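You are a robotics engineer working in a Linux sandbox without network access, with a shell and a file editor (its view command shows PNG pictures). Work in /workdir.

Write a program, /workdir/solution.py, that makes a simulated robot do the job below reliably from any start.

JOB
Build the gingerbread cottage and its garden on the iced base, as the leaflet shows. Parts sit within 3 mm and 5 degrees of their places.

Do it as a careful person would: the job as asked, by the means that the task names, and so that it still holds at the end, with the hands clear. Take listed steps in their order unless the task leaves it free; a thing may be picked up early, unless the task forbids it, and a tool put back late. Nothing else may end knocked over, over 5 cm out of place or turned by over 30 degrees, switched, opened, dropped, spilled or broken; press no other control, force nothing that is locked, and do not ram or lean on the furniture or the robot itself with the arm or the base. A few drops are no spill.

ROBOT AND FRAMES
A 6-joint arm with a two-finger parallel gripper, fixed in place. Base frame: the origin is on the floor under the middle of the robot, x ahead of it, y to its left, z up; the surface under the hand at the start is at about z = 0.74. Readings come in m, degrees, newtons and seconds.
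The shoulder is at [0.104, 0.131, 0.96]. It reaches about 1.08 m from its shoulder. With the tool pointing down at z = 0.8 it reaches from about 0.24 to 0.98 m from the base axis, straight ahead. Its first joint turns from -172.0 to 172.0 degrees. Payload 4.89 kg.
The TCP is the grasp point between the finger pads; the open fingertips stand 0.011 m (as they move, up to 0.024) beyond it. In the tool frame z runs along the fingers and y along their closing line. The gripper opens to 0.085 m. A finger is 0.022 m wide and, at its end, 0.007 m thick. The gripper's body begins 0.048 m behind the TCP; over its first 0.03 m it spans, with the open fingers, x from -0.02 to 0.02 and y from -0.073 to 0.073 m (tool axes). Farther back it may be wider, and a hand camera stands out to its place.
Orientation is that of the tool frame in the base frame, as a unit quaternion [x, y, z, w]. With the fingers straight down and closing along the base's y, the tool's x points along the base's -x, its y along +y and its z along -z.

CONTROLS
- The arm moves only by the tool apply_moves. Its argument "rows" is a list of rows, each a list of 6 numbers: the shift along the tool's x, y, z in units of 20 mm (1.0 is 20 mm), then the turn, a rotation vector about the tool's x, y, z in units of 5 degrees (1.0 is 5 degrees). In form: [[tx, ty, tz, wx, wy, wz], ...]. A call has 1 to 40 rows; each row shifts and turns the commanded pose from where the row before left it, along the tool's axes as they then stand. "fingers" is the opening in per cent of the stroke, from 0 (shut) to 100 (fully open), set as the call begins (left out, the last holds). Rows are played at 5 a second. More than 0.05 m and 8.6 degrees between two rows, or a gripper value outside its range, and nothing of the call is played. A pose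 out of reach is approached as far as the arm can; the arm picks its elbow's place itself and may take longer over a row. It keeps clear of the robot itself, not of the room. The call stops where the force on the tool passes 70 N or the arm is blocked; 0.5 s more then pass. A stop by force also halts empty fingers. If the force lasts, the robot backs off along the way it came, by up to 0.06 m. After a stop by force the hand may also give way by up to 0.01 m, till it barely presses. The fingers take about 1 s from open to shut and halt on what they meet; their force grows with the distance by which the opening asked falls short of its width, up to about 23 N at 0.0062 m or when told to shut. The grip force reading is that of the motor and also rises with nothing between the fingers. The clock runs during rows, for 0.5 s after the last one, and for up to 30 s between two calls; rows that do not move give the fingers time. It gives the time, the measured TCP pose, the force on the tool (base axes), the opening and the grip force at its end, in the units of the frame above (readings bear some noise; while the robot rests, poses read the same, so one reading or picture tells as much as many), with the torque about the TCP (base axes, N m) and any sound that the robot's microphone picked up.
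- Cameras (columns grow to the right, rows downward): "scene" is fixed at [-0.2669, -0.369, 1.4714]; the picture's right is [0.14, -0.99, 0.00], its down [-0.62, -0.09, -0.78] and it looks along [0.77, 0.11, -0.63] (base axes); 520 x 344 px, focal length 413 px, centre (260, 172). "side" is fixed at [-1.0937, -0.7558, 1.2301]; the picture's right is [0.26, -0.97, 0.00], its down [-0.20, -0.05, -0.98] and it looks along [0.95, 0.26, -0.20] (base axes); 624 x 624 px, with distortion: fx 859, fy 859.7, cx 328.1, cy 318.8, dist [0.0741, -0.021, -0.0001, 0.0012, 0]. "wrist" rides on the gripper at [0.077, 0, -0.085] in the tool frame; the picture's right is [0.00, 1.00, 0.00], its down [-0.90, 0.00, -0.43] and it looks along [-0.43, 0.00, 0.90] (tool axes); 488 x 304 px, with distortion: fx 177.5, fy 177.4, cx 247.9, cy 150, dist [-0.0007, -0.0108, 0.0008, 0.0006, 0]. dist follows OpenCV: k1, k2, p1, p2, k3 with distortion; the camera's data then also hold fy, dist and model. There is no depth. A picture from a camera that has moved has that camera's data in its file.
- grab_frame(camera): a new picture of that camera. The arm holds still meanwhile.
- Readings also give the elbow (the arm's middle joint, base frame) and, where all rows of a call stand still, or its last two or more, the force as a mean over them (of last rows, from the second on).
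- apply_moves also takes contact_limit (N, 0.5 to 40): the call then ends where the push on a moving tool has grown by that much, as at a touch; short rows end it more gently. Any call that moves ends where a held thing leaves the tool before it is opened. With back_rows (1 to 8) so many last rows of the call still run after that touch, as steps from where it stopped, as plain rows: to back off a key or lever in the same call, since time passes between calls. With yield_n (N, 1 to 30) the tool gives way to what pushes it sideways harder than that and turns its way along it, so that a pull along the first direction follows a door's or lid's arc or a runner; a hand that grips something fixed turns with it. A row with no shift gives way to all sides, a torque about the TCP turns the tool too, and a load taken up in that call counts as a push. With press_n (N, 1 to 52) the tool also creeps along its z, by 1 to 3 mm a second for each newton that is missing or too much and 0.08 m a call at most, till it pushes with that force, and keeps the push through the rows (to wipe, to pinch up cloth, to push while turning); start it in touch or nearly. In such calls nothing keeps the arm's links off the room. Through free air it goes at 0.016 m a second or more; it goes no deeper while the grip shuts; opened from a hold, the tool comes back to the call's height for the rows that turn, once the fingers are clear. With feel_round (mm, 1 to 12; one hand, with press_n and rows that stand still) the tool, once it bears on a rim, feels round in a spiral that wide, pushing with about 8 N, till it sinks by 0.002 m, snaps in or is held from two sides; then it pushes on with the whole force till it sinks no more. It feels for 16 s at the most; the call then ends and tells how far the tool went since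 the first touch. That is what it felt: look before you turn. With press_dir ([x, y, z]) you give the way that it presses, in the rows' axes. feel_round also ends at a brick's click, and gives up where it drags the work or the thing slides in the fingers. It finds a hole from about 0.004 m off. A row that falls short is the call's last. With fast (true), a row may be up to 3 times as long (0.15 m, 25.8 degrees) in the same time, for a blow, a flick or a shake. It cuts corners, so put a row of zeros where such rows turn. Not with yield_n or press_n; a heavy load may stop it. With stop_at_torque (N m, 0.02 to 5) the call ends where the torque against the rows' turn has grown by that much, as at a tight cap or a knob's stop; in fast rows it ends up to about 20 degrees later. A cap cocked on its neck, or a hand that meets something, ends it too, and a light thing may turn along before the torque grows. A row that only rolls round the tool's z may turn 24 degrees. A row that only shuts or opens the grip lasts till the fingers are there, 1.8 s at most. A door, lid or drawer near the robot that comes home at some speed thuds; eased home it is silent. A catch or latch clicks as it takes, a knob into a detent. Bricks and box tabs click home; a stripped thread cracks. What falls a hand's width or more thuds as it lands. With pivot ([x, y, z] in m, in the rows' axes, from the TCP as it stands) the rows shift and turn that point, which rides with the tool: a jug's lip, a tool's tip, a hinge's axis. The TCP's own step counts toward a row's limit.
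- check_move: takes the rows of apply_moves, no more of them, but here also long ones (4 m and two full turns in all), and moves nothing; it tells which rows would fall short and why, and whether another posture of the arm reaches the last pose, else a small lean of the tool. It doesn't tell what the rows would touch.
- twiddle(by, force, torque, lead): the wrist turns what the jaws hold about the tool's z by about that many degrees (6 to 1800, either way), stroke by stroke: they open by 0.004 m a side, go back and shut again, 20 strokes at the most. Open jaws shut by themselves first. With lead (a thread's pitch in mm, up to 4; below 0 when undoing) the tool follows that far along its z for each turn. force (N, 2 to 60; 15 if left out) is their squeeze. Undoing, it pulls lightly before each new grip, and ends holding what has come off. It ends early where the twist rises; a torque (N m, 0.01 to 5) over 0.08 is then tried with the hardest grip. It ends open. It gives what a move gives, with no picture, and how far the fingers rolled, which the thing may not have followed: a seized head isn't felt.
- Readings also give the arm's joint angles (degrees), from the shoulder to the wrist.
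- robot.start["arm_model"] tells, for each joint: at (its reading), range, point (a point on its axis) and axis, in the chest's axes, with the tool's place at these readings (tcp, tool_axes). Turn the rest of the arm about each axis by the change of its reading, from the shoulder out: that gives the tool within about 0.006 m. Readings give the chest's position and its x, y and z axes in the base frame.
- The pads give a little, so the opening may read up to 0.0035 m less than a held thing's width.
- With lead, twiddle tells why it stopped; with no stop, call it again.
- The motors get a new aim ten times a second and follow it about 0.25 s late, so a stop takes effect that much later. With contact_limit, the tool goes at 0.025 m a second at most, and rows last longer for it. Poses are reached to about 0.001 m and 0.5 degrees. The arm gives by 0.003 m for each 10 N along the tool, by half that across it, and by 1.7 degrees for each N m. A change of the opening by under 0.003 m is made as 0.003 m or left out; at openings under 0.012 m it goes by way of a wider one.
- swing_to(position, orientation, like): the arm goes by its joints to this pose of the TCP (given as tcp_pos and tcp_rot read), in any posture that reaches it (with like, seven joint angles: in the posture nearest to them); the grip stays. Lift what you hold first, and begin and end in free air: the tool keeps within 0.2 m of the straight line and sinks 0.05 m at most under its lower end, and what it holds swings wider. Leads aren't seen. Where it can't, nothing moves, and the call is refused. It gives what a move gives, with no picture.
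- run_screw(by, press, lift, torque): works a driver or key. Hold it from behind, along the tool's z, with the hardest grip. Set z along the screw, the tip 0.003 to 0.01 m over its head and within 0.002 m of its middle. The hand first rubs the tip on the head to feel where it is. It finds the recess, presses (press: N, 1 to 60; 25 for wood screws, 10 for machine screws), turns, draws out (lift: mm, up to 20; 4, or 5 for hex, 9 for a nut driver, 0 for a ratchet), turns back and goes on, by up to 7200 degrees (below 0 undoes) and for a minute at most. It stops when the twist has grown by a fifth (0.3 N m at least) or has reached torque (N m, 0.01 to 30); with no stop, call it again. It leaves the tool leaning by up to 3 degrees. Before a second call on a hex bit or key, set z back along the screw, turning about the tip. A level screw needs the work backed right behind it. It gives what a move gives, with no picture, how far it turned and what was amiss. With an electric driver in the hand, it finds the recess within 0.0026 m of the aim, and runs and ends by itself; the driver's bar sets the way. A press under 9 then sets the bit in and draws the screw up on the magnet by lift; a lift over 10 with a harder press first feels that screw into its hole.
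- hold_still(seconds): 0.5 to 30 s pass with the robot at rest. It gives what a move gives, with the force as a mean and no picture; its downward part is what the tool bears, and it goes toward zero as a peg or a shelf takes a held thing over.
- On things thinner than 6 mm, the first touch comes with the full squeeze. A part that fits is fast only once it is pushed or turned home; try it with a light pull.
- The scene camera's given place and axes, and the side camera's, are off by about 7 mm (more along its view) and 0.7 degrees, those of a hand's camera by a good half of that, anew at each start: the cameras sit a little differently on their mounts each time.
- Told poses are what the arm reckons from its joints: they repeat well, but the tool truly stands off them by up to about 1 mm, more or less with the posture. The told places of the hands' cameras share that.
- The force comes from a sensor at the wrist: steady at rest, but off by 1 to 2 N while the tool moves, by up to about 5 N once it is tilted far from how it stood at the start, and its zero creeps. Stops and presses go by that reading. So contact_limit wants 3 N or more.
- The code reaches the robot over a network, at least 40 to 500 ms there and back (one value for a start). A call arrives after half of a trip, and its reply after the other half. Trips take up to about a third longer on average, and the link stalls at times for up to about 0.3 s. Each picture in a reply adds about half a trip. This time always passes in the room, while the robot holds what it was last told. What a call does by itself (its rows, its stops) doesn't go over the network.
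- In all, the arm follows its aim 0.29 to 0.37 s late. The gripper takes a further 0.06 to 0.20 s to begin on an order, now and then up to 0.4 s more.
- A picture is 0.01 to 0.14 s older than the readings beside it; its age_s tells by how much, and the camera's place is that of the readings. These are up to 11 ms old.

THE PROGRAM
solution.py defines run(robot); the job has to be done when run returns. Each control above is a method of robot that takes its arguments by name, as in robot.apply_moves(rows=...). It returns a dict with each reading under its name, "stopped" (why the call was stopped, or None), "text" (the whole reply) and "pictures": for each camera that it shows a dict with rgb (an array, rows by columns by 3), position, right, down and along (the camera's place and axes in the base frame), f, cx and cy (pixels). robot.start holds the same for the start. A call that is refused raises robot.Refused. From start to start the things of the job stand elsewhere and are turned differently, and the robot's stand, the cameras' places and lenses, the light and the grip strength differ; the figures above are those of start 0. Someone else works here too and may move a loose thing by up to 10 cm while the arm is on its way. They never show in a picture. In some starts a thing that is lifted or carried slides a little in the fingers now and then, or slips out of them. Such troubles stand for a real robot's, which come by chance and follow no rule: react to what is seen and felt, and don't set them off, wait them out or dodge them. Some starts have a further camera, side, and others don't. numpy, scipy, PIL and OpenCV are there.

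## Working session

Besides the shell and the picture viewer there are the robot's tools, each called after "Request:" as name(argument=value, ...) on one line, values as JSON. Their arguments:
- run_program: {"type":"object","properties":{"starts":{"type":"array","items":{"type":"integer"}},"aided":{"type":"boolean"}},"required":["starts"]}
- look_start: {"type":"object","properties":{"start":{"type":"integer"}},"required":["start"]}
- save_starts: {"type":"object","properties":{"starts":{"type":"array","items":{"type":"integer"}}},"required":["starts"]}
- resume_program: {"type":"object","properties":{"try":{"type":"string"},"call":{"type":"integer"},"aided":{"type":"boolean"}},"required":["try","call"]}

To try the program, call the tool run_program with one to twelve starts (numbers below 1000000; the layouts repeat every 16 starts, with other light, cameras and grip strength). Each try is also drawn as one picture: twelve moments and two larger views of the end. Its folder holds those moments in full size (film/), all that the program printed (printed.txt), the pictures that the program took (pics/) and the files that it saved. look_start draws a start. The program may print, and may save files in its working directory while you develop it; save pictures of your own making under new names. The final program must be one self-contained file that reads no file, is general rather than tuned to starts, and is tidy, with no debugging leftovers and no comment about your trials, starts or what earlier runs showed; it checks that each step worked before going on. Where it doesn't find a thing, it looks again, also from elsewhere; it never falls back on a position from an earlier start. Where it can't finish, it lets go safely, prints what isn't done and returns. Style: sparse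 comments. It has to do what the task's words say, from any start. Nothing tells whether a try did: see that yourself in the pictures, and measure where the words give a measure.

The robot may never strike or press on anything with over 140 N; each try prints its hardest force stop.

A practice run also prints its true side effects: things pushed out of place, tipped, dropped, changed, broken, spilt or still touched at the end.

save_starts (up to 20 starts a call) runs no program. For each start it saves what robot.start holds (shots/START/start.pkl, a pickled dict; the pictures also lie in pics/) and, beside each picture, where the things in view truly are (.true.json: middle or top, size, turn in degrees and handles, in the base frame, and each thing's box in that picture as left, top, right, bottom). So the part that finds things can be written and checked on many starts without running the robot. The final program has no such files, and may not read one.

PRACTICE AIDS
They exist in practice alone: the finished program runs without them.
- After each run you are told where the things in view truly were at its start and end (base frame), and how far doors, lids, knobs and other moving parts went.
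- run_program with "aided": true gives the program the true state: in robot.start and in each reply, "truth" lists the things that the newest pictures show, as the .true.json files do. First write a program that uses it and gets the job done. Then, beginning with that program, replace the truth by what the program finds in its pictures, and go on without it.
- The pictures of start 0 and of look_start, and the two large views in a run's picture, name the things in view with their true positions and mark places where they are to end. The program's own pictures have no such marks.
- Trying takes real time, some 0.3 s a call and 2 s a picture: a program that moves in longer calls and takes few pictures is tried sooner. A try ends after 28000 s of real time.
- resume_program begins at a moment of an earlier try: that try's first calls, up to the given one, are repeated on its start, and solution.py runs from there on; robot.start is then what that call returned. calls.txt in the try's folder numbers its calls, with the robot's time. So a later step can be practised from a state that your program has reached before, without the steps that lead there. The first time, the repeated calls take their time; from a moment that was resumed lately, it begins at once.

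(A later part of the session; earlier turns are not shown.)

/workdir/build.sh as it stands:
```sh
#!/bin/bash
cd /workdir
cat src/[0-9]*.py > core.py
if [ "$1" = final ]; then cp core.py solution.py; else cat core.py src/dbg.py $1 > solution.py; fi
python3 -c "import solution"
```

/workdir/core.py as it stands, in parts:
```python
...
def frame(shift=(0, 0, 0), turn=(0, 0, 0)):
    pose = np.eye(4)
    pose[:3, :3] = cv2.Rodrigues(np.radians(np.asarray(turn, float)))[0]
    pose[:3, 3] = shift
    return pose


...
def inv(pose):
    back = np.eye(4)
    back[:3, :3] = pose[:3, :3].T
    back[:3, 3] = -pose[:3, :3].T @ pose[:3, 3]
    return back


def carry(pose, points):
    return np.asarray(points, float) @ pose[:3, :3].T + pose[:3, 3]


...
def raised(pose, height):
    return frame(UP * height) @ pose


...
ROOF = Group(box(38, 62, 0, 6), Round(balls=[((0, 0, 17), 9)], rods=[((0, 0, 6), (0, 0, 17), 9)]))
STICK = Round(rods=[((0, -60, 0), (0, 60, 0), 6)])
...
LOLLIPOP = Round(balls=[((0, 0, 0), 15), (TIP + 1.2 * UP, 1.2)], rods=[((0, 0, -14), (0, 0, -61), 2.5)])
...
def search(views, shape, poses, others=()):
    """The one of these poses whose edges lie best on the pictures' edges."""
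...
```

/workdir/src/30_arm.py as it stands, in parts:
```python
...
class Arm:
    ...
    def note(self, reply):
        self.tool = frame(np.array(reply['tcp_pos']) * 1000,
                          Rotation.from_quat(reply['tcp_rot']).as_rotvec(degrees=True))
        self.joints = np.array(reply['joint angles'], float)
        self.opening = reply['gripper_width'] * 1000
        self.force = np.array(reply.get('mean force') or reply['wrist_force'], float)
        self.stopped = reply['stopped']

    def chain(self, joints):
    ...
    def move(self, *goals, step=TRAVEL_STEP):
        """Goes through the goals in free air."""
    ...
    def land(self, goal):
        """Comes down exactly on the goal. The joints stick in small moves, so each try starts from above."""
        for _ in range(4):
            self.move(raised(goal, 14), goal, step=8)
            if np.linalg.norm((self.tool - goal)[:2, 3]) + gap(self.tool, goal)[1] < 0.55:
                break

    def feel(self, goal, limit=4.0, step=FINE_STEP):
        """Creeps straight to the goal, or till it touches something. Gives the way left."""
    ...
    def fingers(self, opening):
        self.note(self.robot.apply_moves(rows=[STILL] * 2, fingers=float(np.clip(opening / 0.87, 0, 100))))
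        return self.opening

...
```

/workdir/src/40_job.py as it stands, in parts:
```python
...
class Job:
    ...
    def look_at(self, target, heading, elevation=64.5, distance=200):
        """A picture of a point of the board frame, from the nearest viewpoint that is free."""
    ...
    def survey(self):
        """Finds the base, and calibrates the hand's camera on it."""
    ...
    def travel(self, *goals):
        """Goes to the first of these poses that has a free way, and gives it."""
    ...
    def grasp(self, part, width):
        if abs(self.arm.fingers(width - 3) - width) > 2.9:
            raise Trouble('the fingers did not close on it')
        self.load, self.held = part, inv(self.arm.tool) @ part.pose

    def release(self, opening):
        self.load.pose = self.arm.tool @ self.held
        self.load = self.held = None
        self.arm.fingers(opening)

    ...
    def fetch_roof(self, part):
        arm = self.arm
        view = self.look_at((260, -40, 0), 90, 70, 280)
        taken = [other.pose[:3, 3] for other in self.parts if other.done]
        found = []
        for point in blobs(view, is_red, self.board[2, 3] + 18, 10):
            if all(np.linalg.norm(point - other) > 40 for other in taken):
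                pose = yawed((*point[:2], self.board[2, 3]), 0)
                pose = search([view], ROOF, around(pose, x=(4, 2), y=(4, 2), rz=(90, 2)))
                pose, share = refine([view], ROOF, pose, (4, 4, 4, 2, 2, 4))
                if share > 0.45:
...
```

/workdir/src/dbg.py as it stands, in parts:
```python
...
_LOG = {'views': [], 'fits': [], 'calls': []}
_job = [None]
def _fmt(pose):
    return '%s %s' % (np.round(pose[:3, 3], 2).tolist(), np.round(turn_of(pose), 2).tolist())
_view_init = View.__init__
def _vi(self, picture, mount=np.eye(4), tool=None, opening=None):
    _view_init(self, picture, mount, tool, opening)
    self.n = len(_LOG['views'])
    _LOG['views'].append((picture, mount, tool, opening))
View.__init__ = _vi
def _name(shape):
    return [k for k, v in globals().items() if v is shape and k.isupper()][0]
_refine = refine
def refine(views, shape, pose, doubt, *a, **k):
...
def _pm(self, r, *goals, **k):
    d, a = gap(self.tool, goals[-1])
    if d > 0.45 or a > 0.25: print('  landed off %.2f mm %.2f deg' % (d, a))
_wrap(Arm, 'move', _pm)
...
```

```bash
cd /workdir && python3 - <<'EOF'
p='src/30_arm.py'; s=open(p).read()
s=s.replace("""        self.stopped = reply['stopped']
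""","""        self.squeeze = reply['gripper_force']
        self.stopped = reply['stopped']
""")
open(p,'w').write(s)
p='src/40_job.py'; s=open(p).read()
s=s.replace("""        if abs(self.arm.fingers(width - 3) - width) > 2.9:
            raise""","""        if 'tree' in part.name:
            for opening in (6.7, 6.5, 6.4, 6.4):
                self.arm.fingers(14)
                self.arm.fingers(opening)
                if self.arm.squeeze > 2:
                    break
        else:
            self.arm.fingers(width - 3)
        if self.arm.squeeze < 0.8 or abs(self.arm.opening - width) > 2.9:
            raise""")
s=s.replace("view = self.look_at((260, -40, 0), 90, 70, 280)","arm.fingers(80)\n        view = self.look_at((260, -20, 0), 90, 70, 280)")
open(p,'w').write(s)
p='src/dbg.py'; s=open(p).read()
s=s.replace("if d > 0.45 or a > 0.25:","if d > 1.6 or a > 0.6:")
s=s.replace("""    _LOG['views'].append((picture, mount, tool, opening))
""","""    _LOG['views'].append((picture, mount, tool, opening))
    j = _job[0]
    _LOG.setdefault('held', []).append((j.load.name, j.held, _name(j.load.shape)) if j and j.load else None)
    _LOG.setdefault('truth', []).append(_truth[0])
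""")
s=s.replace("_job = [None]","""_job = [None]
_truth = [None]
def _pic(self, camera):
    r = self.robot.grab_frame(camera=camera)
    _truth[0] = r.get('truth')
    return r['pictures'][camera]
Arm.picture = _pic""")
open(p,'w').write(s)
EOF
cat > tmp/exp4.py <<'EOF'

def _run(robot):
    job = Job(robot); arm = job.arm
    job.survey()
    keys = {'wall': 'wall', 'gable': 'gable', 'roof': 'roof', 'stick': 'stick', 'tree': 'tree', 'lollipop': 'lollipop'}
    look0 = job.look
    cur = [None]
    def tell(tag):
        part = cur[0]
        key = part.name.split()[-1]
        ts = _truth[0]
        ts = ts['things'] if isinstance(ts, dict) else ts
        ts = [t for t in ts if key in t['name']]
        if not ts: print('   T', tag, 'not seen'); return
        t = min(ts, key=lambda t: np.linalg.norm(np.array(t['centre']) * 1000 - arm.tool[:3, 3]))
        c = np.array(t['centre']) * 1000
        print('   T %s v%d t=%.0f' % (tag, len(_LOG['views']) - 1, arm.reply['clock']), 'intool', np.round(carry(inv(arm.tool), c), 1), 'board', np.round(carry(inv(job.board), c)), 'yaw', t['yaw'], 'tilt', t['tilt'], 'g', arm.squeeze)
    def look():
        v = look0()
        if job.load: tell('')
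        return v
    job.look = look
    for part in job.parts:
        cur[0] = part
        try:
            {ROOF: job.fetch_roof, STICK: job.fetch_stick, LOLLIPOP: job.fetch_lollipop}.get(part.shape, job.fetch_biscuit)(part)
            up = arm.aim; home = part.pose @ inv(job.held)
            spot = job.board @ frame((-30, 5, 0)) @ inv(job.board)
            over = up.copy(); over[:3, 3] = carry(job.board, (-30, 5, 0)); over[2, 3] = home[2, 3] + 90
            job.travel(over); look()
            arm.move(raised(over, -25), step=5); look()
            job.travel(raised(home, 45)); look()
            arm.land(raised(home, 28))
            arm.feel(home, 3.5)
            job.release(arm.opening + 16)
            arm.move(raised(arm.aim, 70))
        except Trouble as e:
            print('   TROUBLE', e, 'tool', np.round(carry(inv(job.board), arm.tool[:3, 3])))
            job.load = None
            arm.move(raised(arm.aim, 50)); look0(); tell('after')
        if part.shape is ROOF: part.done = True
EOF
./build.sh tmp/exp4.py
```

```text
(no output)
```

Request:
run_program(starts=[0,2,4,5,6,8], aided=true)

```text
start 0: the program ran to its end; ended at 336 s after 227 calls; force stops 0; side effects: none; picture: runs/018_start0/film.png
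truly, at the start (base frame, m): gingerbread wall middle [0.668, -0.032, 0.783], turned -135.0 degrees; gingerbread wall middle [0.718, -0.081, 0.783], turned -135.0 degrees; door gable middle [0.767, -0.131, 0.809], turned -135.0 degrees; window gable middle [0.817, -0.18, 0.809], turned -135.0 degrees; gingerbread roof middle [0.293, -0.421, 0.763], turned -45.0 degrees; gingerbread roof middle [0.364, -0.491, 0.763], turned -45.0 degrees; striped candy stick middle [0.247, -0.537, 0.77], turned -135.0 degrees; notched tree biscuit middle [0.442, -0.548, 0.791], turned -135.0 degrees; pointed tree biscuit middle [0.371, -0.619, 0.802], turned -135.0 degrees; orange lollipop middle [0.761, -0.284, 0.754], turned 11.0 degrees; iced cottage base middle [0.527, -0.315, 0.759], turned -135.0 degrees; grey biscuit board middle [0.527, -0.315, 0.755], turned -135.0 degrees
truly, at the end (base frame, m): gingerbread wall middle [0.668, -0.032, 0.783], turned -135.0 degrees; gingerbread wall middle [0.718, -0.081, 0.783], turned -135.0 degrees; door gable middle [0.768, -0.13, 0.809], turned -135.0 degrees; window gable middle [0.817, -0.18, 0.809], turned -135.0 degrees; gingerbread roof middle [0.293, -0.421, 0.763], turned -47.0 degrees; gingerbread roof middle [0.365, -0.491, 0.763], turned -45.0 degrees; striped candy stick middle [0.247, -0.537, 0.77], turned -135.0 degrees; notched tree biscuit middle [0.442, -0.547, 0.791], turned -135.0 degrees; pointed tree biscuit middle [0.334, -0.581, 0.76], turned -135.0 degrees; orange lollipop middle [0.761, -0.284, 0.754], turned 11.0 degrees; cottage leaflet middle [0.945, -0.389, 0.873], turned -135.0 degrees; grey biscuit board middle [0.527, -0.315, 0.755], turned -135.0 degrees; iced cottage base middle [0.527, -0.315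, 0.759], turned -135.0 degrees; pump spring middle [0.721, -0.163, 0.486], turned -135.0 degrees; steel valve ball middle [0.661, -0.223, 0.476], turned -135.0 degrees; pump lid middle [0.852, -0.216, 0.47], turned -135.0 degrees
 v58 t=242 intool [ 1.3  0.4 20.1] board [355. -43.  66.] yaw -135.0 tilt 6 g 9.6
  feel left 0.00 [ 0.07  0.21 -0.3 ]  [-0.2 -0.6  1.5] w 12.0
== fetch_biscuit ['notched tree'] t=251 cpu 9
  fit#22 NOTCHED_TREE views [59] share 0.51 moved [0.08, -0.19, -0.06] [-0.13, -0.01, -0.08] at [226.08, 104.82, -0.06] [1.97, -0.01, -0.08]
  fit#23 NOTCHED_TREE views [59, 60] share 0.65 moved [-0.06, -0.31, -0.13] [-1.03, -0.01, 0.39] at [226.01, 104.51, -0.2] [0.93, -0.02, 0.31]
  feel left 0.00 [ 0.12 -0.19 -0.49]  [ 0.4 -0.4  0.7] w 23.2
   T  v61 t=265 intool [-0.5  0.5 31.3] board [226. 103.  41.] yaw -135.0 tilt 1 g 2.3
   T  v62 t=267 intool [-0.7  0.7 31.5] board [226. 103.  67.] yaw -135.0 tilt 1 g 1.9
   T  v63 t=270 intool [-0.   0.2 31.6] board [-30.   5. 131.] yaw -135.0 tilt 1 g 1.7
   T  v64 t=272 intool [ 0.2  0.3 31.4] board [-30.   5. 106.] yaw -135.0 tilt 1 g 2.3
   T  v65 t=276 intool [-0.2  0.1 31.3] board [226. 103.  87.] yaw -135.0 tilt 1 g 1.7
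  feel left 10.60 [  0.04  -0.46 -10.6 ] stop [ 0.2 -0.2  0.7] w 6.8
== fetch_biscuit ['pointed tree'] t=282 cpu 10
  fit#24 POINTED_TREE views [66] share 0.53 moved [-1.42, -0.34, -0.04] [-0.75, 0.01, -0.07] at [325.58, 104.66, -0.06] [1.35, 0.01, -0.07]
  fit#25 POINTED_TREE views [66, 67] share 0.66 moved [-0.2, -0.56, -0.11] [-0.41, 0.01, 0.18] at [325.39, 104.1, -0.18] [0.94, 0.02, 0.11]
  feel left 0.00 [-0.38 -0.3  -0.67]  [0.6 0.1 0.8] w 22.0
   T  v68 t=296 intool [-0.2  1.6 55.5] board [325. 103.  52.] yaw -135.0 tilt 2 g 2.4
   T  v69 t=298 intool [ 0.5  0.7 56.5] board [326. 104.  77.] yaw -135.0 tilt 1 g 2.8
   T  v70 t=302 intool [ 0.7  1.1 56.2] board [-29.   4. 142.] yaw -135.0 tilt 1 g 2.4
   T  v71 t=304 intool [ 0.6  1.4 55.9] board [-29.   4. 117.] yaw -135.0 tilt 1 g 1.9
   T  v72 t=309 intool [ 0.5  1.  55.8] board [326. 104.  96.] yaw -135.0 tilt 1 g 1.5
  feel left 11.90 [  0.26  -0.33 -11.9 ] stop [ 0.4 -0.4  0.9] w 6.8
== fetch_lollipop ['lollipop'] t=321 cpu 11
== find_lollipop ['lollipop'] t=323 cpu 11
  fit#26 BALL views [74, 75] share 0.54 moved [0.34, 0.25, 0.23] [0.0, 0.0, 0.0] at [-174.88, 167.69, 3.23] [0.0, 0.0, 134.7]
  fit#27 LOLLIPOP views [74, 75] share 0.68 moved [-0.11, -0.21, -0.61] [-1.06, -1.5, 0.0] at [-174.99, 167.06, 3.38] [-49.33, 82.6, 47.31]
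  TROUBLE in fetch_lollipop no way is free
   TROUBLE no way is free tool [-181.  170.   81.]
   T after v76 t=336 intool [ 11.6  22.7 127.4] board [-186.  143.    4.] yaw 11.0 tilt 89 g 0.1
END t=336 cpu 11 views 77

start 2: the program ran to its end; ended at 423 s after 253 calls; force stops 0; side effects: none; picture: runs/018_start2/film.png
truly, at the start (base frame, m): gingerbread wall middle [0.704, 0.004, 0.783], turned -135.0 degrees; gingerbread wall middle [0.753, -0.046, 0.783], turned -135.0 degrees; door gable middle [0.803, -0.095, 0.809], turned -135.0 degrees; window gable middle [0.852, -0.145, 0.809], turned -135.0 degrees; gingerbread roof middle [0.288, -0.342, 0.763], turned -34.0 degrees; gingerbread roof middle [0.4, -0.456, 0.763], turned -45.0 degrees; striped candy stick middle [0.283, -0.502, 0.77], turned -135.0 degrees; notched tree biscuit middle [0.477, -0.513, 0.791], turned -135.0 degrees; pointed tree biscuit middle [0.407, -0.583, 0.802], turned -135.0 degrees; orange lollipop middle [0.505, -0.14, 0.754], turned -142.0 degrees; iced cottage base middle [0.562, -0.279, 0.759], turned -135.0 degrees; grey biscuit board middle [0.562, -0.279, 0.755], turned -135.0 degrees
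truly, at the end (base frame, m): gingerbread wall middle [0.704, 0.003, 0.783], turned -135.0 degrees; gingerbread wall middle [0.754, -0.047, 0.783], turned -135.0 degrees; door gable middle [0.803, -0.095, 0.809], turned -135.0 degrees; window gable middle [0.853, -0.145, 0.809], turned -135.0 degrees; gingerbread roof middle [0.289, -0.342, 0.763], turned -34.0 degrees; gingerbread roof middle [0.4, -0.456, 0.763], turned -45.0 degrees; striped candy stick middle [0.283, -0.502, 0.77], turned -135.0 degrees; notched tree biscuit middle [0.478, -0.513, 0.791], turned -135.0 degrees; pointed tree biscuit middle [0.407, -0.583, 0.802], turned -135.0 degrees; orange lollipop middle [0.506, -0.138, 0.754], turned -141.0 degrees; iced cottage base middle [0.562, -0.279, 0.759], turned -135.0 degrees; grey biscuit board middle [0.562, -0.279, 0.755], turned -135.0 degrees; pump spring middle [0.757, -0.127, 0.486], turned -135.0 degrees
7.] yaw -135.0 tilt 1 g 3.1
   T  v63 t=311 intool [-0.2  0.3 31.1] board [-30.   5. 131.] yaw -135.0 tilt 1 g 2.8
   T  v64 t=314 intool [-0.4  0.5 31.4] board [-30.   5. 106.] yaw -135.0 tilt 1 g 2.9
   T  v65 t=317 intool [-0.6  0.6 30.9] board [226. 105.  86.] yaw -135.0 tilt 1 g 2.4
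  feel left 0.00 [-0.21 -0.49  0.2 ]  [-0.4  0.  -0.5] w 6.7
== fetch_biscuit ['pointed tree'] t=326 cpu 10
  fit#24 POINTED_TREE views [66] share 0.77 moved [-0.99, -0.25, -0.13] [-0.5, 0.01, -0.09] at [325.01, 104.75, -0.14] [0.2, 0.01, -0.09]
  fit#25 POINTED_TREE views [66, 67] share 0.76 moved [0.04, -0.25, -0.04] [-0.23, -0.04, -0.18] at [325.05, 104.51, -0.18] [-0.03, -0.03, -0.28]
  feel left 0.00 [0.36 0.08 0.1 ]  [-0.4  0.1 -0.5] w 22.1
   T  v68 t=340 intool [ 0.2  0.6 55.2] board [326. 104.  52.] yaw -135.0 tilt 0 g 2.9
   T  v69 t=342 intool [ 0.7 -0.4 55. ] board [326. 105.  78.] yaw -135.0 tilt 0 g 3.4
   T  v70 t=347 intool [ 1.3  0.  55.1] board [-29.   5. 142.] yaw -135.0 tilt 0 g 3.1
   T  v71 t=350 intool [ 1.2  0.6 55.2] board [-29.   5. 117.] yaw -135.0 tilt 0 g 3.4
   T  v72 t=354 intool [ 0.9  0.5 55.4] board [326. 103.  97.] yaw -135.0 tilt 0 g 3.0
  feel left 0.00 [-0.35  0.07 -0.6 ]  [ 0.2  0.1 -0.8] w 6.7
== fetch_lollipop ['lollipop'] t=368 cpu 11
== find_lollipop ['lollipop'] t=370 cpu 11
  landed off 2.74 mm 0.51 deg
  fit#26 BALL views [74, 75] share 0.35 moved [0.26, 0.22, 0.2] [0.0, 0.0, 0.0] at [215.6, 3.97, 25.7] [0.0, 0.0, 134.94]
  landed off 1.74 mm 0.31 deg
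  fit#27 BALL views [76, 77] share 0.77 moved [0.39, -0.16, -1.81] [0.0, 0.0, 0.0] at [-61.47, -163.46, 4.19] [0.0, 0.0, 134.94]
  fit#28 LOLLIPOP views [76, 77] share 0.87 moved [-0.18, 0.01, 0.05] [-0.62, 2.16, -0.0] at [-61.47, -163.51, 4.37] [75.69, 67.61, -72.88]
  fit#29 LOLLIPOP views [78] share 0.71 moved [-0.2, -0.14, -0.19] [0.36, 0.4, 0.0] at [-61.6, -163.31, 4.58] [76.27, 67.71, -72.93]
  feel left 0.00 [ 0.08 -0.3  -0.4 ]  [1.8 0.9 0. ] w 42.9
   T  v79 t=404 intool [13.   0.5 34.9] board [ -59. -140.    4.] yaw -141.0 tilt 89 g 5.9
   T  v80 t=406 intool [13.7 -0.3 35.2] board [ -59. -139.   44.] yaw -141.0 tilt 89 g 7.8
   T  v81 t=409 intool [12.8 -0.2 34.7] board [-26.  40.  94.] yaw -141.0 tilt 89 g 7.5
   T  v82 t=412 intool [13.   0.2 34.4] board [-26.  40.  69.] yaw -141.0 tilt 89 g 7.3
   T  v83 t=414 intool [12.8 -0.7 34.8] board [ -59. -139.   50.] yaw -141.0 tilt 89 g 7.7
  feel left 0.00 [-0.43 -0.09 -0.21]  [2.2 0.9 0.1] w 27.5
END t=422 cpu 12 views 84

start 4: the program ran to its end; ended at 350 s after 223 calls; force stops 0; side effects: none; picture: runs/018_start4/film.png
truly, at the start (base frame, m): gingerbread wall middle [0.739, -0.032, 0.783], turned -135.0 degrees; gingerbread wall middle [0.788, -0.081, 0.783], turned -135.0 degrees; door gable middle [0.841, -0.134, 0.809], turned -135.0 degrees; window gable middle [0.887, -0.181, 0.809], turned -135.0 degrees; gingerbread roof middle [0.364, -0.421, 0.763], turned -45.0 degrees; gingerbread roof middle [0.435, -0.492, 0.763], turned -45.0 degrees; striped candy stick middle [0.318, -0.537, 0.77], turned -135.0 degrees; notched tree biscuit middle [0.513, -0.548, 0.791], turned -135.0 degrees; pointed tree biscuit middle [0.442, -0.619, 0.802], turned -135.0 degrees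; orange lollipop middle [0.827, -0.078, 0.76], turned -46.0 degrees; iced cottage base middle [0.597, -0.315, 0.759], turned -135.0 degrees; grey biscuit board middle [0.597, -0.315, 0.755], turned -135.0 degrees
truly, at the end (base frame, m): gingerbread wall middle [0.74, -0.032, 0.783], turned -135.0 degrees; gingerbread wall middle [0.789, -0.082, 0.783], turned -135.0 degrees; door gable middle [0.829, -0.122, 0.808], turned -135.0 degrees; window gable middle [0.887, -0.18, 0.809], turned -135.0 degrees; gingerbread roof middle [0.364, -0.42, 0.763], turned -45.0 degrees; gingerbread roof middle [0.459, -0.473, 0.763], turned -44.0 degrees; striped candy stick middle [0.318, -0.537, 0.77], turned -135.0 degrees; notched tree biscuit middle [0.513, -0.548, 0.791], turned -135.0 degrees; pointed tree biscuit middle [0.44, -0.617, 0.802], turned -135.0 degrees; orange lollipop middle [0.827, -0.078, 0.76], turned -47.0 degrees; grey biscuit board middle [0.597, -0.315, 0.755], turned -135.0 degrees; iced cottage base middle [0.597, -0.315, 0.759], turned -135.0 degrees; cottage leaflet middle [0.949, -0.441, 0.873], turned -116.0 degrees
 [ 0.5  0.2 19.6] board [355. -40.  66.] yaw -136.0 tilt 5 g 15.9
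  feel left 0.00 [0.21 0.07 0.1 ]  [-0.4 -0.1 -0.2] w 12.1
== fetch_biscuit ['notched tree'] t=254 cpu 9
  fit#22 NOTCHED_TREE views [55] share 0.62 moved [0.43, -0.38, -0.09] [-0.03, -0.01, -0.13] at [225.43, 104.62, -0.09] [-0.03, -0.01, -0.13]
  fit#23 NOTCHED_TREE views [55, 56] share 0.63 moved [0.12, 0.15, -0.13] [-0.16, 0.0, -0.01] at [225.55, 104.77, -0.22] [-0.18, -0.01, -0.13]
  feel left 0.00 [-0.5   0.41 -0.92]  [ 0.2 -0.1  0.3] w 23.6
   T  v57 t=275 intool [-0.1  0.1 31.2] board [225. 104.  41.] yaw -135.0 tilt 1 g 3.8
   T  v58 t=277 intool [-0.3  0.4 31.1] board [225. 104.  67.] yaw -135.0 tilt 1 g 3.5
   T  v59 t=280 intool [-0.7  0.2 30.6] board [-30.   4. 132.] yaw -135.0 tilt 1 g 3.2
   T  v60 t=283 intool [-1.2  0.6 31.5] board [-30.   4. 106.] yaw -135.0 tilt 1 g 3.5
  landed off 1.81 mm 0.19 deg
   T  v61 t=286 intool [-1.3  0.3 30.6] board [225. 103.  86.] yaw -135.0 tilt 1 g 2.8
  feel left 0.00 [-0.   -0.14  0.1 ]  [ 0.1 -0.2 -0.2] w 6.8
== fetch_biscuit ['pointed tree'] t=299 cpu 10
  fit#24 POINTED_TREE views [62] share 0.60 moved [0.0, -0.27, -0.07] [0.08, 0.01, -0.05] at [325.0, 104.73, -0.07] [0.08, 0.01, -0.05]
  fit#25 POINTED_TREE views [62, 63] share 0.62 moved [-0.05, 0.17, -0.11] [0.03, -0.01, 0.01] at [324.96, 104.9, -0.18] [0.11, -0.01, -0.04]
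  feel left 0.00 [ 0.43 -0.14  0.03]  [ 0.   0.1 -0.2] w 22.0
   T  v64 t=313 intool [-0.6  1.1 54.8] board [325. 104.  52.] yaw -135.0 tilt 1 g 4.6
   T  v65 t=315 intool [-0.9  0.9 55. ] board [325. 104.  78.] yaw -135.0 tilt 1 g 4.3
   T  v66 t=320 intool [-0.4  0.5 54.7] board [-31.   5. 142.] yaw -135.0 tilt 1 g 4.7
   T  v67 t=322 intool [-0.5  0.7 54.4] board [-31.   5. 117.] yaw -135.0 tilt 1 g 4.6
   T  v68 t=327 intool [-0.2  0.7 54.4] board [325. 104.  97.] yaw -135.0 tilt 1 g 4.3
  feel left 0.00 [-0.35 -0.07 -0.1 ]  [-0.5  0.3 -0.3] w 6.8
== fetch_lollipop ['lollipop'] t=335 cpu 10
== find_lollipop ['lollipop'] t=336 cpu 10
  fit#26 BALL views [70, 71] share 0.75 moved [-1.48, -0.06, 1.63] [0.0, 0.0, 0.0] at [-355.14, -2.72, 13.63] [0.0, 0.0, 135.12]
  fit#27 LOLLIPOP views [70, 71] share 0.73 moved [-0.26, 0.08, 0.04] [1.09, 0.18, -0.0] at [-355.07, -2.8, 13.88] [98.08, -0.47, -150.52]
  TROUBLE in fetch_lollipop no way is free
   TROUBLE no way is free tool [-350.   -6.  116.]
   T after v72 t=350 intool [ 10.9 -13.2 156. ] board [-330.   -8.   10.] yaw -47.0 tilt 80 g 0.0
END t=350 cpu 11 views 73

start 5: the program ran to its end; ended at 385 s after 247 calls; force stops 0; side effects: none; picture: runs/018_start5/film.png
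truly, at the start (base frame, m): gingerbread wall middle [0.704, -0.138, 0.783], turned -135.0 degrees; gingerbread wall middle [0.753, -0.187, 0.783], turned -135.0 degrees; door gable middle [0.803, -0.237, 0.809], turned -135.0 degrees; window gable middle [0.852, -0.286, 0.809], turned -135.0 degrees; gingerbread roof middle [0.329, -0.527, 0.763], turned -45.0 degrees; gingerbread roof middle [0.4, -0.598, 0.763], turned -45.0 degrees; striped candy stick middle [0.283, -0.643, 0.77], turned -135.0 degrees; notched tree biscuit middle [0.477, -0.654, 0.791], turned -135.0 degrees; pointed tree biscuit middle [0.407, -0.725, 0.802], turned -135.0 degrees; orange lollipop middle [0.546, -0.215, 0.756], turned 75.0 degrees; iced cottage base middle [0.562, -0.421, 0.759], turned -135.0 degrees; grey biscuit board middle [0.562, -0.421, 0.755], turned -135.0 degrees
truly, at the end (base frame, m): gingerbread wall middle [0.704, -0.137, 0.783], turned -135.0 degrees; gingerbread wall middle [0.754, -0.187, 0.783], turned -135.0 degrees; door gable middle [0.803, -0.238, 0.809], turned -135.0 degrees; window gable middle [0.852, -0.288, 0.809], turned -135.0 degrees; gingerbread roof middle [0.328, -0.527, 0.763], turned -45.0 degrees; gingerbread roof middle [0.399, -0.598, 0.763], turned -41.0 degrees; striped candy stick middle [0.283, -0.644, 0.77], turned -135.0 degrees; notched tree biscuit middle [0.477, -0.654, 0.791], turned -135.0 degrees; pointed tree biscuit middle [0.406, -0.725, 0.802], turned -135.0 degrees; orange lollipop middle [0.546, -0.216, 0.756], turned 77.0 degrees; grey biscuit board middle [0.562, -0.421, 0.755], turned -135.0 degrees; iced cottage base middle [0.562, -0.421, 0.759], turned -135.0 degrees
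0.62 -0.08]  [-0.1  0.5  0.3] w 23.5
   T  v61 t=288 intool [-2.4  0.3 30.7] board [222. 105.  41.] yaw -135.0 tilt 1 g 4.9
   T  v62 t=290 intool [-2.3  0.1 30.6] board [222. 105.  68.] yaw -135.0 tilt 1 g 5.3
   T  v63 t=293 intool [-1.4  0.6 30.2] board [-32.   5. 132.] yaw -135.0 tilt 1 g 5.1
   T  v64 t=296 intool [-1.6  1.1 30.5] board [-32.   5. 106.] yaw -136.0 tilt 1 g 5.2
   T  v65 t=299 intool [-2.   0.5 31. ] board [223. 104.  86.] yaw -135.0 tilt 1 g 5.3
  feel left 0.00 [ 0.35  0.35 -0.3 ]  [-0.4  0.7  0. ] w 6.8
== fetch_biscuit ['pointed tree'] t=307 cpu 10
  fit#24 POINTED_TREE views [66] share 0.63 moved [-0.77, 0.06, -0.07] [0.26, 0.03, 0.08] at [324.23, 105.06, -0.07] [-0.44, 0.03, 0.08]
  fit#25 POINTED_TREE views [66, 67] share 0.61 moved [-0.12, 0.31, -0.21] [0.13, 0.03, -0.04] at [324.11, 105.37, -0.28] [-0.31, 0.05, 0.04]
  feel left 0.00 [ 0.19  0.   -0.29]  [-0.2  0.8  0.2] w 22.8
   T  v68 t=321 intool [-1.5  0.3 55.5] board [323. 106.  52.] yaw -135.0 tilt 0 g 5.1
   T  v69 t=323 intool [-1.2 -0.1 55.7] board [323. 106.  78.] yaw -135.0 tilt 0 g 4.7
   T  v70 t=327 intool [-1.3  0.5 55.5] board [-31.   4. 142.] yaw -135.0 tilt 0 g 5.4
   T  v71 t=330 intool [-1.4  0.3 55.1] board [-31.   4. 117.] yaw -135.0 tilt 0 g 5.2
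   T  v72 t=334 intool [-1.6  0.5 55. ] board [324. 106.  97.] yaw -135.0 tilt 0 g 4.7
  feel left 0.00 [ 0.57 -0.14  0.2 ]  [-0.2  0.6  0.2] w 6.8
== fetch_lollipop ['lollipop'] t=344 cpu 10
== find_lollipop ['lollipop'] t=346 cpu 10
  fit#26 BALL views [74, 75] share 0.73 moved [-0.02, 0.19, 0.0] [0.0, 0.0, 0.0] at [-145.62, -136.2, 13.5] [0.0, 0.0, 135.27]
  fit#27 LOLLIPOP views [74, 75] share 0.65 moved [0.14, 0.01, 0.01] [0.06, -3.57, -0.0] at [-145.65, -136.18, 13.36] [-75.51, 44.31, 99.44]
  fit#28 LOLLIPOP views [76] share 0.67 moved [-0.14, 0.03, -0.58] [-0.02, 0.12, -0.0] at [-145.39, -136.71, 13.34] [-75.63, 44.36, 99.39]
  feel left 0.00 [-0.22  0.33  0.09]  [-0.9  5.6  1.4] w 42.8
   T  v77 t=365 intool [15.7  0.2 35.3] board [-133. -159.    6.] yaw 76.0 tilt 70 g 8.9
   T  v78 t=368 intool [15.7  0.4 34.6] board [-133. -159.   46.] yaw 76.0 tilt 70 g 9.2
   T  v79 t=370 intool [15.3  0.9 35.5] board [-15. -23.  95.] yaw 76.0 tilt 70 g 9.3
   T  v80 t=373 intool [15.5  0.9 35.4] board [-15. -23.  71.] yaw 76.0 tilt 70 g 8.7
   T  v81 t=375 intool [15.3  0.7 35. ] board [-134. -158.   51.] yaw 76.0 tilt 70 g 9.2
  feel left 0.00 [ 0.03 -0.1  -0.1 ]  [-0.6  6.1  1. ] w 27.9
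END t=385 cpu 11 views 82

start 6: the program ran to its end; ended at 360 s after 209 calls; force stops 0; side effects: none; picture: runs/018_start6/film.png
truly, at the start (base frame, m): gingerbread wall middle [0.668, -0.103, 0.783], turned -135.0 degrees; gingerbread wall middle [0.718, -0.152, 0.783], turned -135.0 degrees; door gable middle [0.767, -0.202, 0.809], turned -135.0 degrees; window gable middle [0.817, -0.251, 0.809], turned -135.0 degrees; gingerbread roof middle [0.279, -0.473, 0.763], turned 107.0 degrees; gingerbread roof middle [0.188, -0.631, 0.763], turned -134.0 degrees; striped candy stick middle [0.247, -0.608, 0.77], turned -135.0 degrees; notched tree biscuit middle [0.442, -0.619, 0.791], turned -135.0 degrees; pointed tree biscuit middle [0.371, -0.689, 0.802], turned -135.0 degrees; orange lollipop middle [0.687, -0.418, 0.758], turned -102.0 degrees; iced cottage base middle [0.527, -0.385, 0.759], turned -135.0 degrees
truly, at the end (base frame, m): gingerbread wall middle [0.669, -0.103, 0.783], turned -135.0 degrees; gingerbread wall middle [0.718, -0.153, 0.783], turned -135.0 degrees; door gable middle [0.686, -0.268, 0.817], turned -134.0 degrees; window gable middle [0.817, -0.251, 0.809], turned -135.0 degrees; gingerbread roof middle [0.333, -0.527, 0.763], turned 112.0 degrees; gingerbread roof middle [0.188, -0.631, 0.763], turned -134.0 degrees; striped candy stick middle [0.247, -0.608, 0.77], turned -135.0 degrees; notched tree biscuit middle [0.442, -0.619, 0.791], turned -135.0 degrees; pointed tree biscuit middle [0.372, -0.689, 0.802], turned -135.0 degrees; orange lollipop middle [0.686, -0.42, 0.758], turned -103.0 degrees; iced cottage base middle [0.527, -0.385, 0.759], turned -135.0 degrees; grey biscuit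 board middle [0.527, -0.385, 0.755], turned -135.0 degrees; cottage leaflet middle [0.976, -0.45, 0.873], turned -124.0 degrees; green pump board middle [0.605, -0.463, 0.463], turned -135.0 degrees
f 1.85 mm 0.16 deg
   T  v52 t=237 intool [ 1.7  0.  19.6] board [356. -43.  66.] yaw -135.0 tilt 3 g 8.7
  feel left 0.00 [ 0.35 -0.5  -0.1 ]  [ 0.8 -0.3  0.6] w 12.1
== fetch_biscuit ['notched tree'] t=251 cpu 9
  fit#23 NOTCHED_TREE views [53] share 0.66 moved [0.19, -0.39, -0.1] [-0.29, 0.0, -0.21] at [226.19, 104.61, -0.1] [0.41, 0.0, -0.21]
  fit#24 NOTCHED_TREE views [53, 54] share 0.66 moved [-0.61, -0.21, -0.07] [-0.55, -0.01, -0.09] at [225.58, 104.4, -0.18] [-0.14, -0.0, -0.3]
  feel left 0.00 [-0.38  0.2  -0.28]  [ 0.5 -0.5  0. ] w 24.2
   T  v55 t=271 intool [ 0.3 -0.  30.3] board [225. 104.  42.] yaw -135.0 tilt 1 g 2.3
   T  v56 t=274 intool [ 1.1  0.5 30.1] board [227. 104.  68.] yaw -135.0 tilt 1 g 1.5
   T  v57 t=277 intool [ 1.2 -0.1 30.1] board [-29.   4. 131.] yaw -135.0 tilt 1 g 1.9
   T  v58 t=280 intool [ 0.9  0.4 30.5] board [-29.   4. 107.] yaw -135.0 tilt 1 g 2.1
   T  v59 t=284 intool [ 0.9  0.8 30.2] board [225. 103.  88.] yaw -135.0 tilt 0 g 1.9
  feel left 0.00 [-0.28  0.14 -0.3 ]  [ 1.2 -0.9  0.5] w 6.6
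== fetch_biscuit ['pointed tree'] t=294 cpu 10
  fit#25 POINTED_TREE views [60] share 0.65 moved [-0.03, -0.23, -0.07] [-0.2, -0.0, -0.07] at [324.97, 104.77, -0.07] [0.5, -0.0, -0.07]
  fit#26 POINTED_TREE views [60, 61] share 0.72 moved [-0.03, -0.19, -0.21] [-0.37, -0.04, -0.04] at [324.94, 104.59, -0.28] [0.13, -0.04, -0.11]
  feel left 0.00 [0.25 0.19 0.02]  [0.8 0.2 0.3] w 21.8
   T  v62 t=309 intool [ 0.7  0.  54.6] board [326. 104.  53.] yaw -135.0 tilt 0 g 2.2
   T  v63 t=312 intool [ 1.1  0.3 54. ] board [326. 104.  80.] yaw -135.0 tilt 0 g 2.3
   T  v64 t=317 intool [ 1.5  0.5 55.1] board [-29.   4. 142.] yaw -135.0 tilt 1 g 2.0
   T  v65 t=319 intool [ 0.8  1.  54.1] board [-29.   3. 118.] yaw -135.0 tilt 1 g 2.5
   T  v66 t=324 intool [ 0.7  1.  54.1] board [326. 104.  99.] yaw -135.0 tilt 0 g 1.9
  feel left 0.00 [-0.42 -0.14  0.  ]  [ 0.8 -0.2  0.9] w 6.6
== fetch_lollipop ['lollipop'] t=339 cpu 10
== find_lollipop ['lollipop'] t=340 cpu 10
  fit#27 BALL views [69, 70] share 0.74 moved [0.21, -0.15, 0.24] [0.0, 0.0, 0.0] at [-73.5, 118.45, 13.74] [0.0, 0.0, 134.93]
  fit#28 LOLLIPOP views [69, 70] share 0.76 moved [-0.37, 0.06, 0.17] [-0.31, -2.03, 0.0] at [-73.4, 118.41, 14.13] [34.77, 70.24, -44.64]
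  TROUBLE in fetch_lollipop no way is free
   TROUBLE no way is free tool [-77. 123.  80.]
   T after v71 t=360 intool [-19.9  -2.1 120.8] board [-87. 136.   9.] yaw -103.0 tilt 74 g 0.0
END t=360 cpu 11 views 72

start 8: the program ran to its end; ended at 445 s after 261 calls; force stops 0; side effects: none; picture: runs/018_start8/film.png
truly, at the start (base frame, m): gingerbread wall middle [0.633, -0.138, 0.783], turned -135.0 degrees; gingerbread wall middle [0.682, -0.188, 0.783], turned -135.0 degrees; door gable middle [0.732, -0.237, 0.809], turned -135.0 degrees; window gable middle [0.781, -0.287, 0.809], turned -135.0 degrees; gingerbread roof middle [0.258, -0.527, 0.763], turned -45.0 degrees; gingerbread roof middle [0.329, -0.598, 0.763], turned -45.0 degrees; striped candy stick middle [0.212, -0.644, 0.77], turned -135.0 degrees; notched tree biscuit middle [0.406, -0.654, 0.791], turned -135.0 degrees; pointed tree biscuit middle [0.336, -0.725, 0.802], turned -135.0 degrees; orange lollipop middle [0.688, -0.359, 0.76], turned 62.0 degrees; iced cottage base middle [0.491, -0.421, 0.759], turned -135.0 degrees; grey biscuit board middle [0.491, -0.421, 0.755], turned -135.0 degrees
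truly, at the end (base frame, m): gingerbread wall middle [0.633, -0.137, 0.783], turned -135.0 degrees; gingerbread wall middle [0.682, -0.187, 0.783], turned -135.0 degrees; door gable middle [0.732, -0.237, 0.809], turned -135.0 degrees; window gable middle [0.781, -0.286, 0.809], turned -135.0 degrees; gingerbread roof middle [0.258, -0.527, 0.763], turned -45.0 degrees; gingerbread roof middle [0.329, -0.597, 0.763], turned -45.0 degrees; striped candy stick middle [0.212, -0.644, 0.77], turned -135.0 degrees; notched tree biscuit middle [0.406, -0.654, 0.791], turned -134.0 degrees; pointed tree biscuit middle [0.336, -0.725, 0.802], turned -135.0 degrees; orange lollipop middle [0.671, -0.378, 0.76], turned -152.0 degrees; iced cottage base middle [0.491, -0.421, 0.759], turned -135.0 degrees; grey biscuit board middle [0.491, -0.421, 0.755], turned -135.0 degrees; knurled collar nut middle [0.343, -0.619, 0.469], turned -135.0 degrees
4.58, -0.13] [2.07, 0.04, -0.07]
  fit#23 NOTCHED_TREE views [59, 60] share 0.65 moved [0.06, -0.37, -0.22] [-0.78, 0.03, -0.05] at [226.4, 104.22, -0.36] [1.3, 0.06, -0.12]
  feel left 0.00 [ 0.24 -0.12  0.19]  [ 0.4 -0.1  0. ] w 23.5
   T  v61 t=323 intool [ 0.4  0.9 31.1] board [227. 103.  42.] yaw -134.0 tilt 0 g 2.8
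   T  v62 t=326 intool [ 0.7  0.5 30.6] board [227. 104.  68.] yaw -134.0 tilt 1 g 3.3
   T  v63 t=329 intool [ 1.6  0.9 30.5] board [-28.   3. 132.] yaw -134.0 tilt 1 g 2.7
   T  v64 t=332 intool [ 0.3  0.8 31.3] board [-29.   4. 106.] yaw -134.0 tilt 1 g 3.3
   T  v65 t=335 intool [ 0.6  0.3 30.6] board [227. 104.  87.] yaw -134.0 tilt 1 g 2.7
  feel left 0.00 [ 0.14 -0.14  0.2 ]  [-0.3 -0.2  0.2] w 6.8
== fetch_biscuit ['pointed tree'] t=346 cpu 10
  fit#24 POINTED_TREE views [66] share 0.51 moved [-0.83, -0.01, 0.05] [-0.57, -0.01, 0.03] at [326.17, 104.98, 0.05] [2.23, -0.02, 0.03]
  fit#25 POINTED_TREE views [66, 67] share 0.57 moved [-0.09, -0.86, 0.0] [-0.47, 0.04, -0.21] at [326.08, 104.13, 0.02] [1.76, 0.03, -0.18]
  feel left 0.00 [0.34 0.5  0.05]  [ 0.1 -0.4  0.1] w 22.0
   T  v68 t=360 intool [ 1.2  0.5 54.8] board [327. 104.  53.] yaw -135.0 tilt 1 g 4.3
   T  v69 t=363 intool [ 1.1  0.8 54.8] board [327. 104.  79.] yaw -135.0 tilt 1 g 3.7
   T  v70 t=368 intool [ 1.1  0.7 54.5] board [-30.   3. 143.] yaw -135.0 tilt 1 g 3.9
   T  v71 t=370 intool [ 1.3  0.3 54.4] board [-29.   4. 118.] yaw -135.0 tilt 1 g 4.0
   T  v72 t=375 intool [ 1.   1.4 54.9] board [328. 103.  98.] yaw -135.0 tilt 1 g 4.0
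  feel left 0.00 [ 0.   -0.28 -0.1 ]  [-0.3  0.3  0.2] w 6.8
== fetch_lollipop ['lollipop'] t=387 cpu 10
== find_lollipop ['lollipop'] t=389 cpu 10
  landed off 1.95 mm 0.36 deg
  landed off 2.23 mm 0.31 deg
  fit#26 BALL views [80, 81] share 0.48 moved [-0.59, -0.1, 0.15] [0.0, 0.0, 0.0] at [276.15, -1.72, 28.65] [0.0, 0.0, 134.44]
  fit#27 BALL views [82, 83] share 0.44 moved [0.15, -0.21, -0.09] [0.0, 0.0, 0.0] at [221.82, -88.36, 35.91] [0.0, 0.0, 134.44]
  fit#28 BALL views [84, 85] share 0.73 moved [0.16, 0.25, -0.02] [0.0, 0.0, 0.0] at [285.14, -115.32, -12.02] [0.0, 0.0, 134.44]
  fit#29 LOLLIPOP views [84, 85] share 0.73 moved [0.0, 0.02, -0.01] [0.0, -0.0, 0.0] at [285.13, -115.31, -12.03] [-7.22, 97.8, 6.27]
  TROUBLE in fetch_lollipop no way is free
   TROUBLE no way is free tool [269. -90.  81.]
   T after v86 t=445 intool [-435.7  166.5  108.7] board [-155.   99.   11.] yaw -152.0 tilt 79 g 0.1
END t=445 cpu 12 views 87
```

```bash
cd /workdir; cat > tmp/ev.py <<'EOF'
import sys,re,glob,numpy as np
for run in sorted(glob.glob('/workdir/runs/%s*'%sys.argv[1])):
    print('#####',run[-12:])
    last=None;name=''
    for l in open(run+'/printed.txt'):
        l=l.rstrip()
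        if l.startswith('== fetch'): name=l.split("'")[1]; last=None
        m=re.search(r'T .*intool \[(.*?)\] board \[(.*?)\] yaw (\S+) tilt (\S+)',l)
        if m:
            p=np.array(m[1].split(),float); tl=float(m[4])
            if 'after' in l: print('  ',name,l.strip()[:120])
            elif last is not None and (np.linalg.norm(p-last[0])>1.8 or abs(tl-last[1])>1.5): print('  ',name,'SLIDE',np.round(p-last[0],1),'tilt',last[1],'->',tl,'|',l.strip()[:20],'at',m[2],l.split()[-1])
            last=(p,tl)
        elif ('!!' in l or 'TROUBLE' in l and ' in ' not in l[:14] or 'stop' in l) : print('  ',name,l.strip()[:150])
EOF
python3 tmp/ev.py 018
```

```text
##### s/018_start0
   left roof SLIDE [-0.1  0.5  4.4] tilt 0.0 -> 0.0 | T  v44 t=182 intool  at 239. -94.  52. 10.9
   left roof feel left 4.40 [-0.2  -0.36 -4.4 ] stop [ 0.7 -0.1  0.4] w 18.1
   notched tree feel left 10.60 [  0.04  -0.46 -10.6 ] stop [ 0.2 -0.2  0.7] w 6.8
   pointed tree feel left 11.90 [  0.26  -0.33 -11.9 ] stop [ 0.4 -0.4  0.9] w 6.8
   lollipop TROUBLE no way is free tool [-181.  170.   81.]
   lollipop T after v76 t=336 intool [ 11.6  22.7 127.4] board [-186.  143.    4.] yaw 11.0 tilt 89 g 0.1
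##### s/018_start2
   left wall feel left 0.70 [-0.14 -0.   -0.7 ] stop [-0.5  0.3  0.4] w 6.7
   candy stick SLIDE [-1.   0.1 -0.5] tilt 6.0 -> 8.0 | T  v56 t=271 intool  at -29.   4. 112. 13.5
##### s/018_start4
   left wall feel left 11.00 [ -0.29   0.45 -11.  ] stop [-1.   0.7 -0.9] w 6.8
   right roof TROUBLE it is no longer there tool [240.  12.  77.]
   right roof T after v47 t=218 intool [ -2.5  30.5 114.5] board [210.  13.  13.] yaw -44.0 tilt 0 g 0.0
   lollipop TROUBLE no way is free tool [-350.   -6.  116.]
   lollipop T after v72 t=350 intool [ 10.9 -13.2 156. ] board [-330.   -8.   10.] yaw -47.0 tilt 80 g 0.0
##### s/018_start5
   left wall SLIDE [-0.6 -0.8  4.8] tilt 0.0 -> 0.0 | T  v14 t=49 intool [ at -32.   5. 119. 38.7
   left wall feel left 15.40 [  0.03  -0.13 -15.4 ] stop [ 0.   0.4 -0.4] w 6.8
   right wall feel left 11.80 [ -0.05  -0.82 -11.8 ] stop [-0.2  0.1  0.8] w 6.5
   window gable SLIDE [-0.3  0.5  3.4] tilt 0.0 -> 0.0 | T  v30 t=126 intool  at -302.  109.  100. 36.6
   window gable feel left 3.60 [ 0.06  0.37 -3.6 ] stop [0.2 0.1 0.8] w 5.4
   right roof SLIDE [-0.6 -0.8  5.6] tilt 0.0 -> 0.0 | T  v49 t=226 intool  at -30.   2.  98. 13.3
   right roof SLIDE [-0.5 -0.4  2. ] tilt 0.0 -> 0.0 | T  v51 t=232 intool  at 240.  10.  50. 13.0
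   right roof feel left 7.30 [-0.24  0.09 -7.3 ] stop [-0.1  0.1  0.5] w 17.7
##### s/018_start6
   left wall SLIDE [ 0.   0.  10.3] tilt 1.0 -> 1.0 | T  v13 t=50 intool [ at -300. -100.   50. 6.1
   left wall feel left 10.50 [ -0.05  -0.06 -10.5 ] stop [ 0.9 -0.5  0.5] w 6.6
   right wall SLIDE [-0.1 -0.3 10.2] tilt 0.0 -> 0.0 | T  v20 t=86 intool [ at -299.  -31.   50. 6.7
   right wall SLIDE [0.3 0.1 4.4] tilt 0.0 -> 0.0 | T  v23 t=96 intool [ at -299.  -31.   65. 6.7
   right wall feel left 14.10 [  0.13  -0.07 -14.1 ] stop [ 0.2 -0.3  0.6] w 6.6
   window gable SLIDE [-1.1  0.2  4.5] tilt 1.0 -> 1.0 | T  v28 t=126 intool  at -29.   4. 145. 7.3
   window gable SLIDE [-0.5 -0.5  2.4] tilt 1.0 -> 0.0 | T  v30 t=133 intool  at -300.  110.   99. 7.1
   window gable feel left 5.90 [-0.81 -0.47 -5.9 ] stop [ 0.4 -0.1  0. ] w 6.6
   door gable !! t=168.4 ['stopped in row 10: the held thing left the tool; the commanded pose is now the measured one']
   door gable TROUBLE the arm was stopped: stopped in row 10: the held thing left the tool; the commanded pose is now the measured one tool [-289.   38.  147.]
   door gable T after v37 t=170 intool [-11.1 -70.8 137.9] board [-299.  109.   60.] yaw -135.0 tilt 0 g 0.0
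   left roof !! t=195.4 ['stopped in row 6: the held thing left the tool; the commanded pose is now the measured one']
   left roof TROUBLE the arm was stopped: stopped in row 6: the held thing left the tool; the commanded pose is now the measured one tool [ 94. -50.  98.]
   left roof T after v42 t=197 intool [ -5.2 -71.4 122.7] board [158. -80.  26.] yaw 107.0 tilt 11 g 0.1
   right roof TROUBLE it is no longer there tool [153. -80.  74.]
   right roof T after v45 t=209 intool [-76.  -56.8 110.6] board [238. -38.  14.] yaw 112.0 tilt 0 g 0.1
   lollipop TROUBLE no way is free tool [-77. 123.  80.]
   lollipop T after v71 t=360 intool [-19.9  -2.1 120.8] board [-87. 136.   9.] yaw -103.0 tilt 74 g 0.0
##### s/018_start8
   door gable feel left 11.80 [  0.02  -0.26 -11.8 ] stop [ 0.1 -0.3  0.1] w 6.8
   lollipop TROUBLE no way is free tool [269. -90.  81.]
   lollipop T after v86 t=445 intool [-435.7  166.5  108.7] board [-155.   99.   11.] yaw -152.0 tilt 79 g 0.1
```

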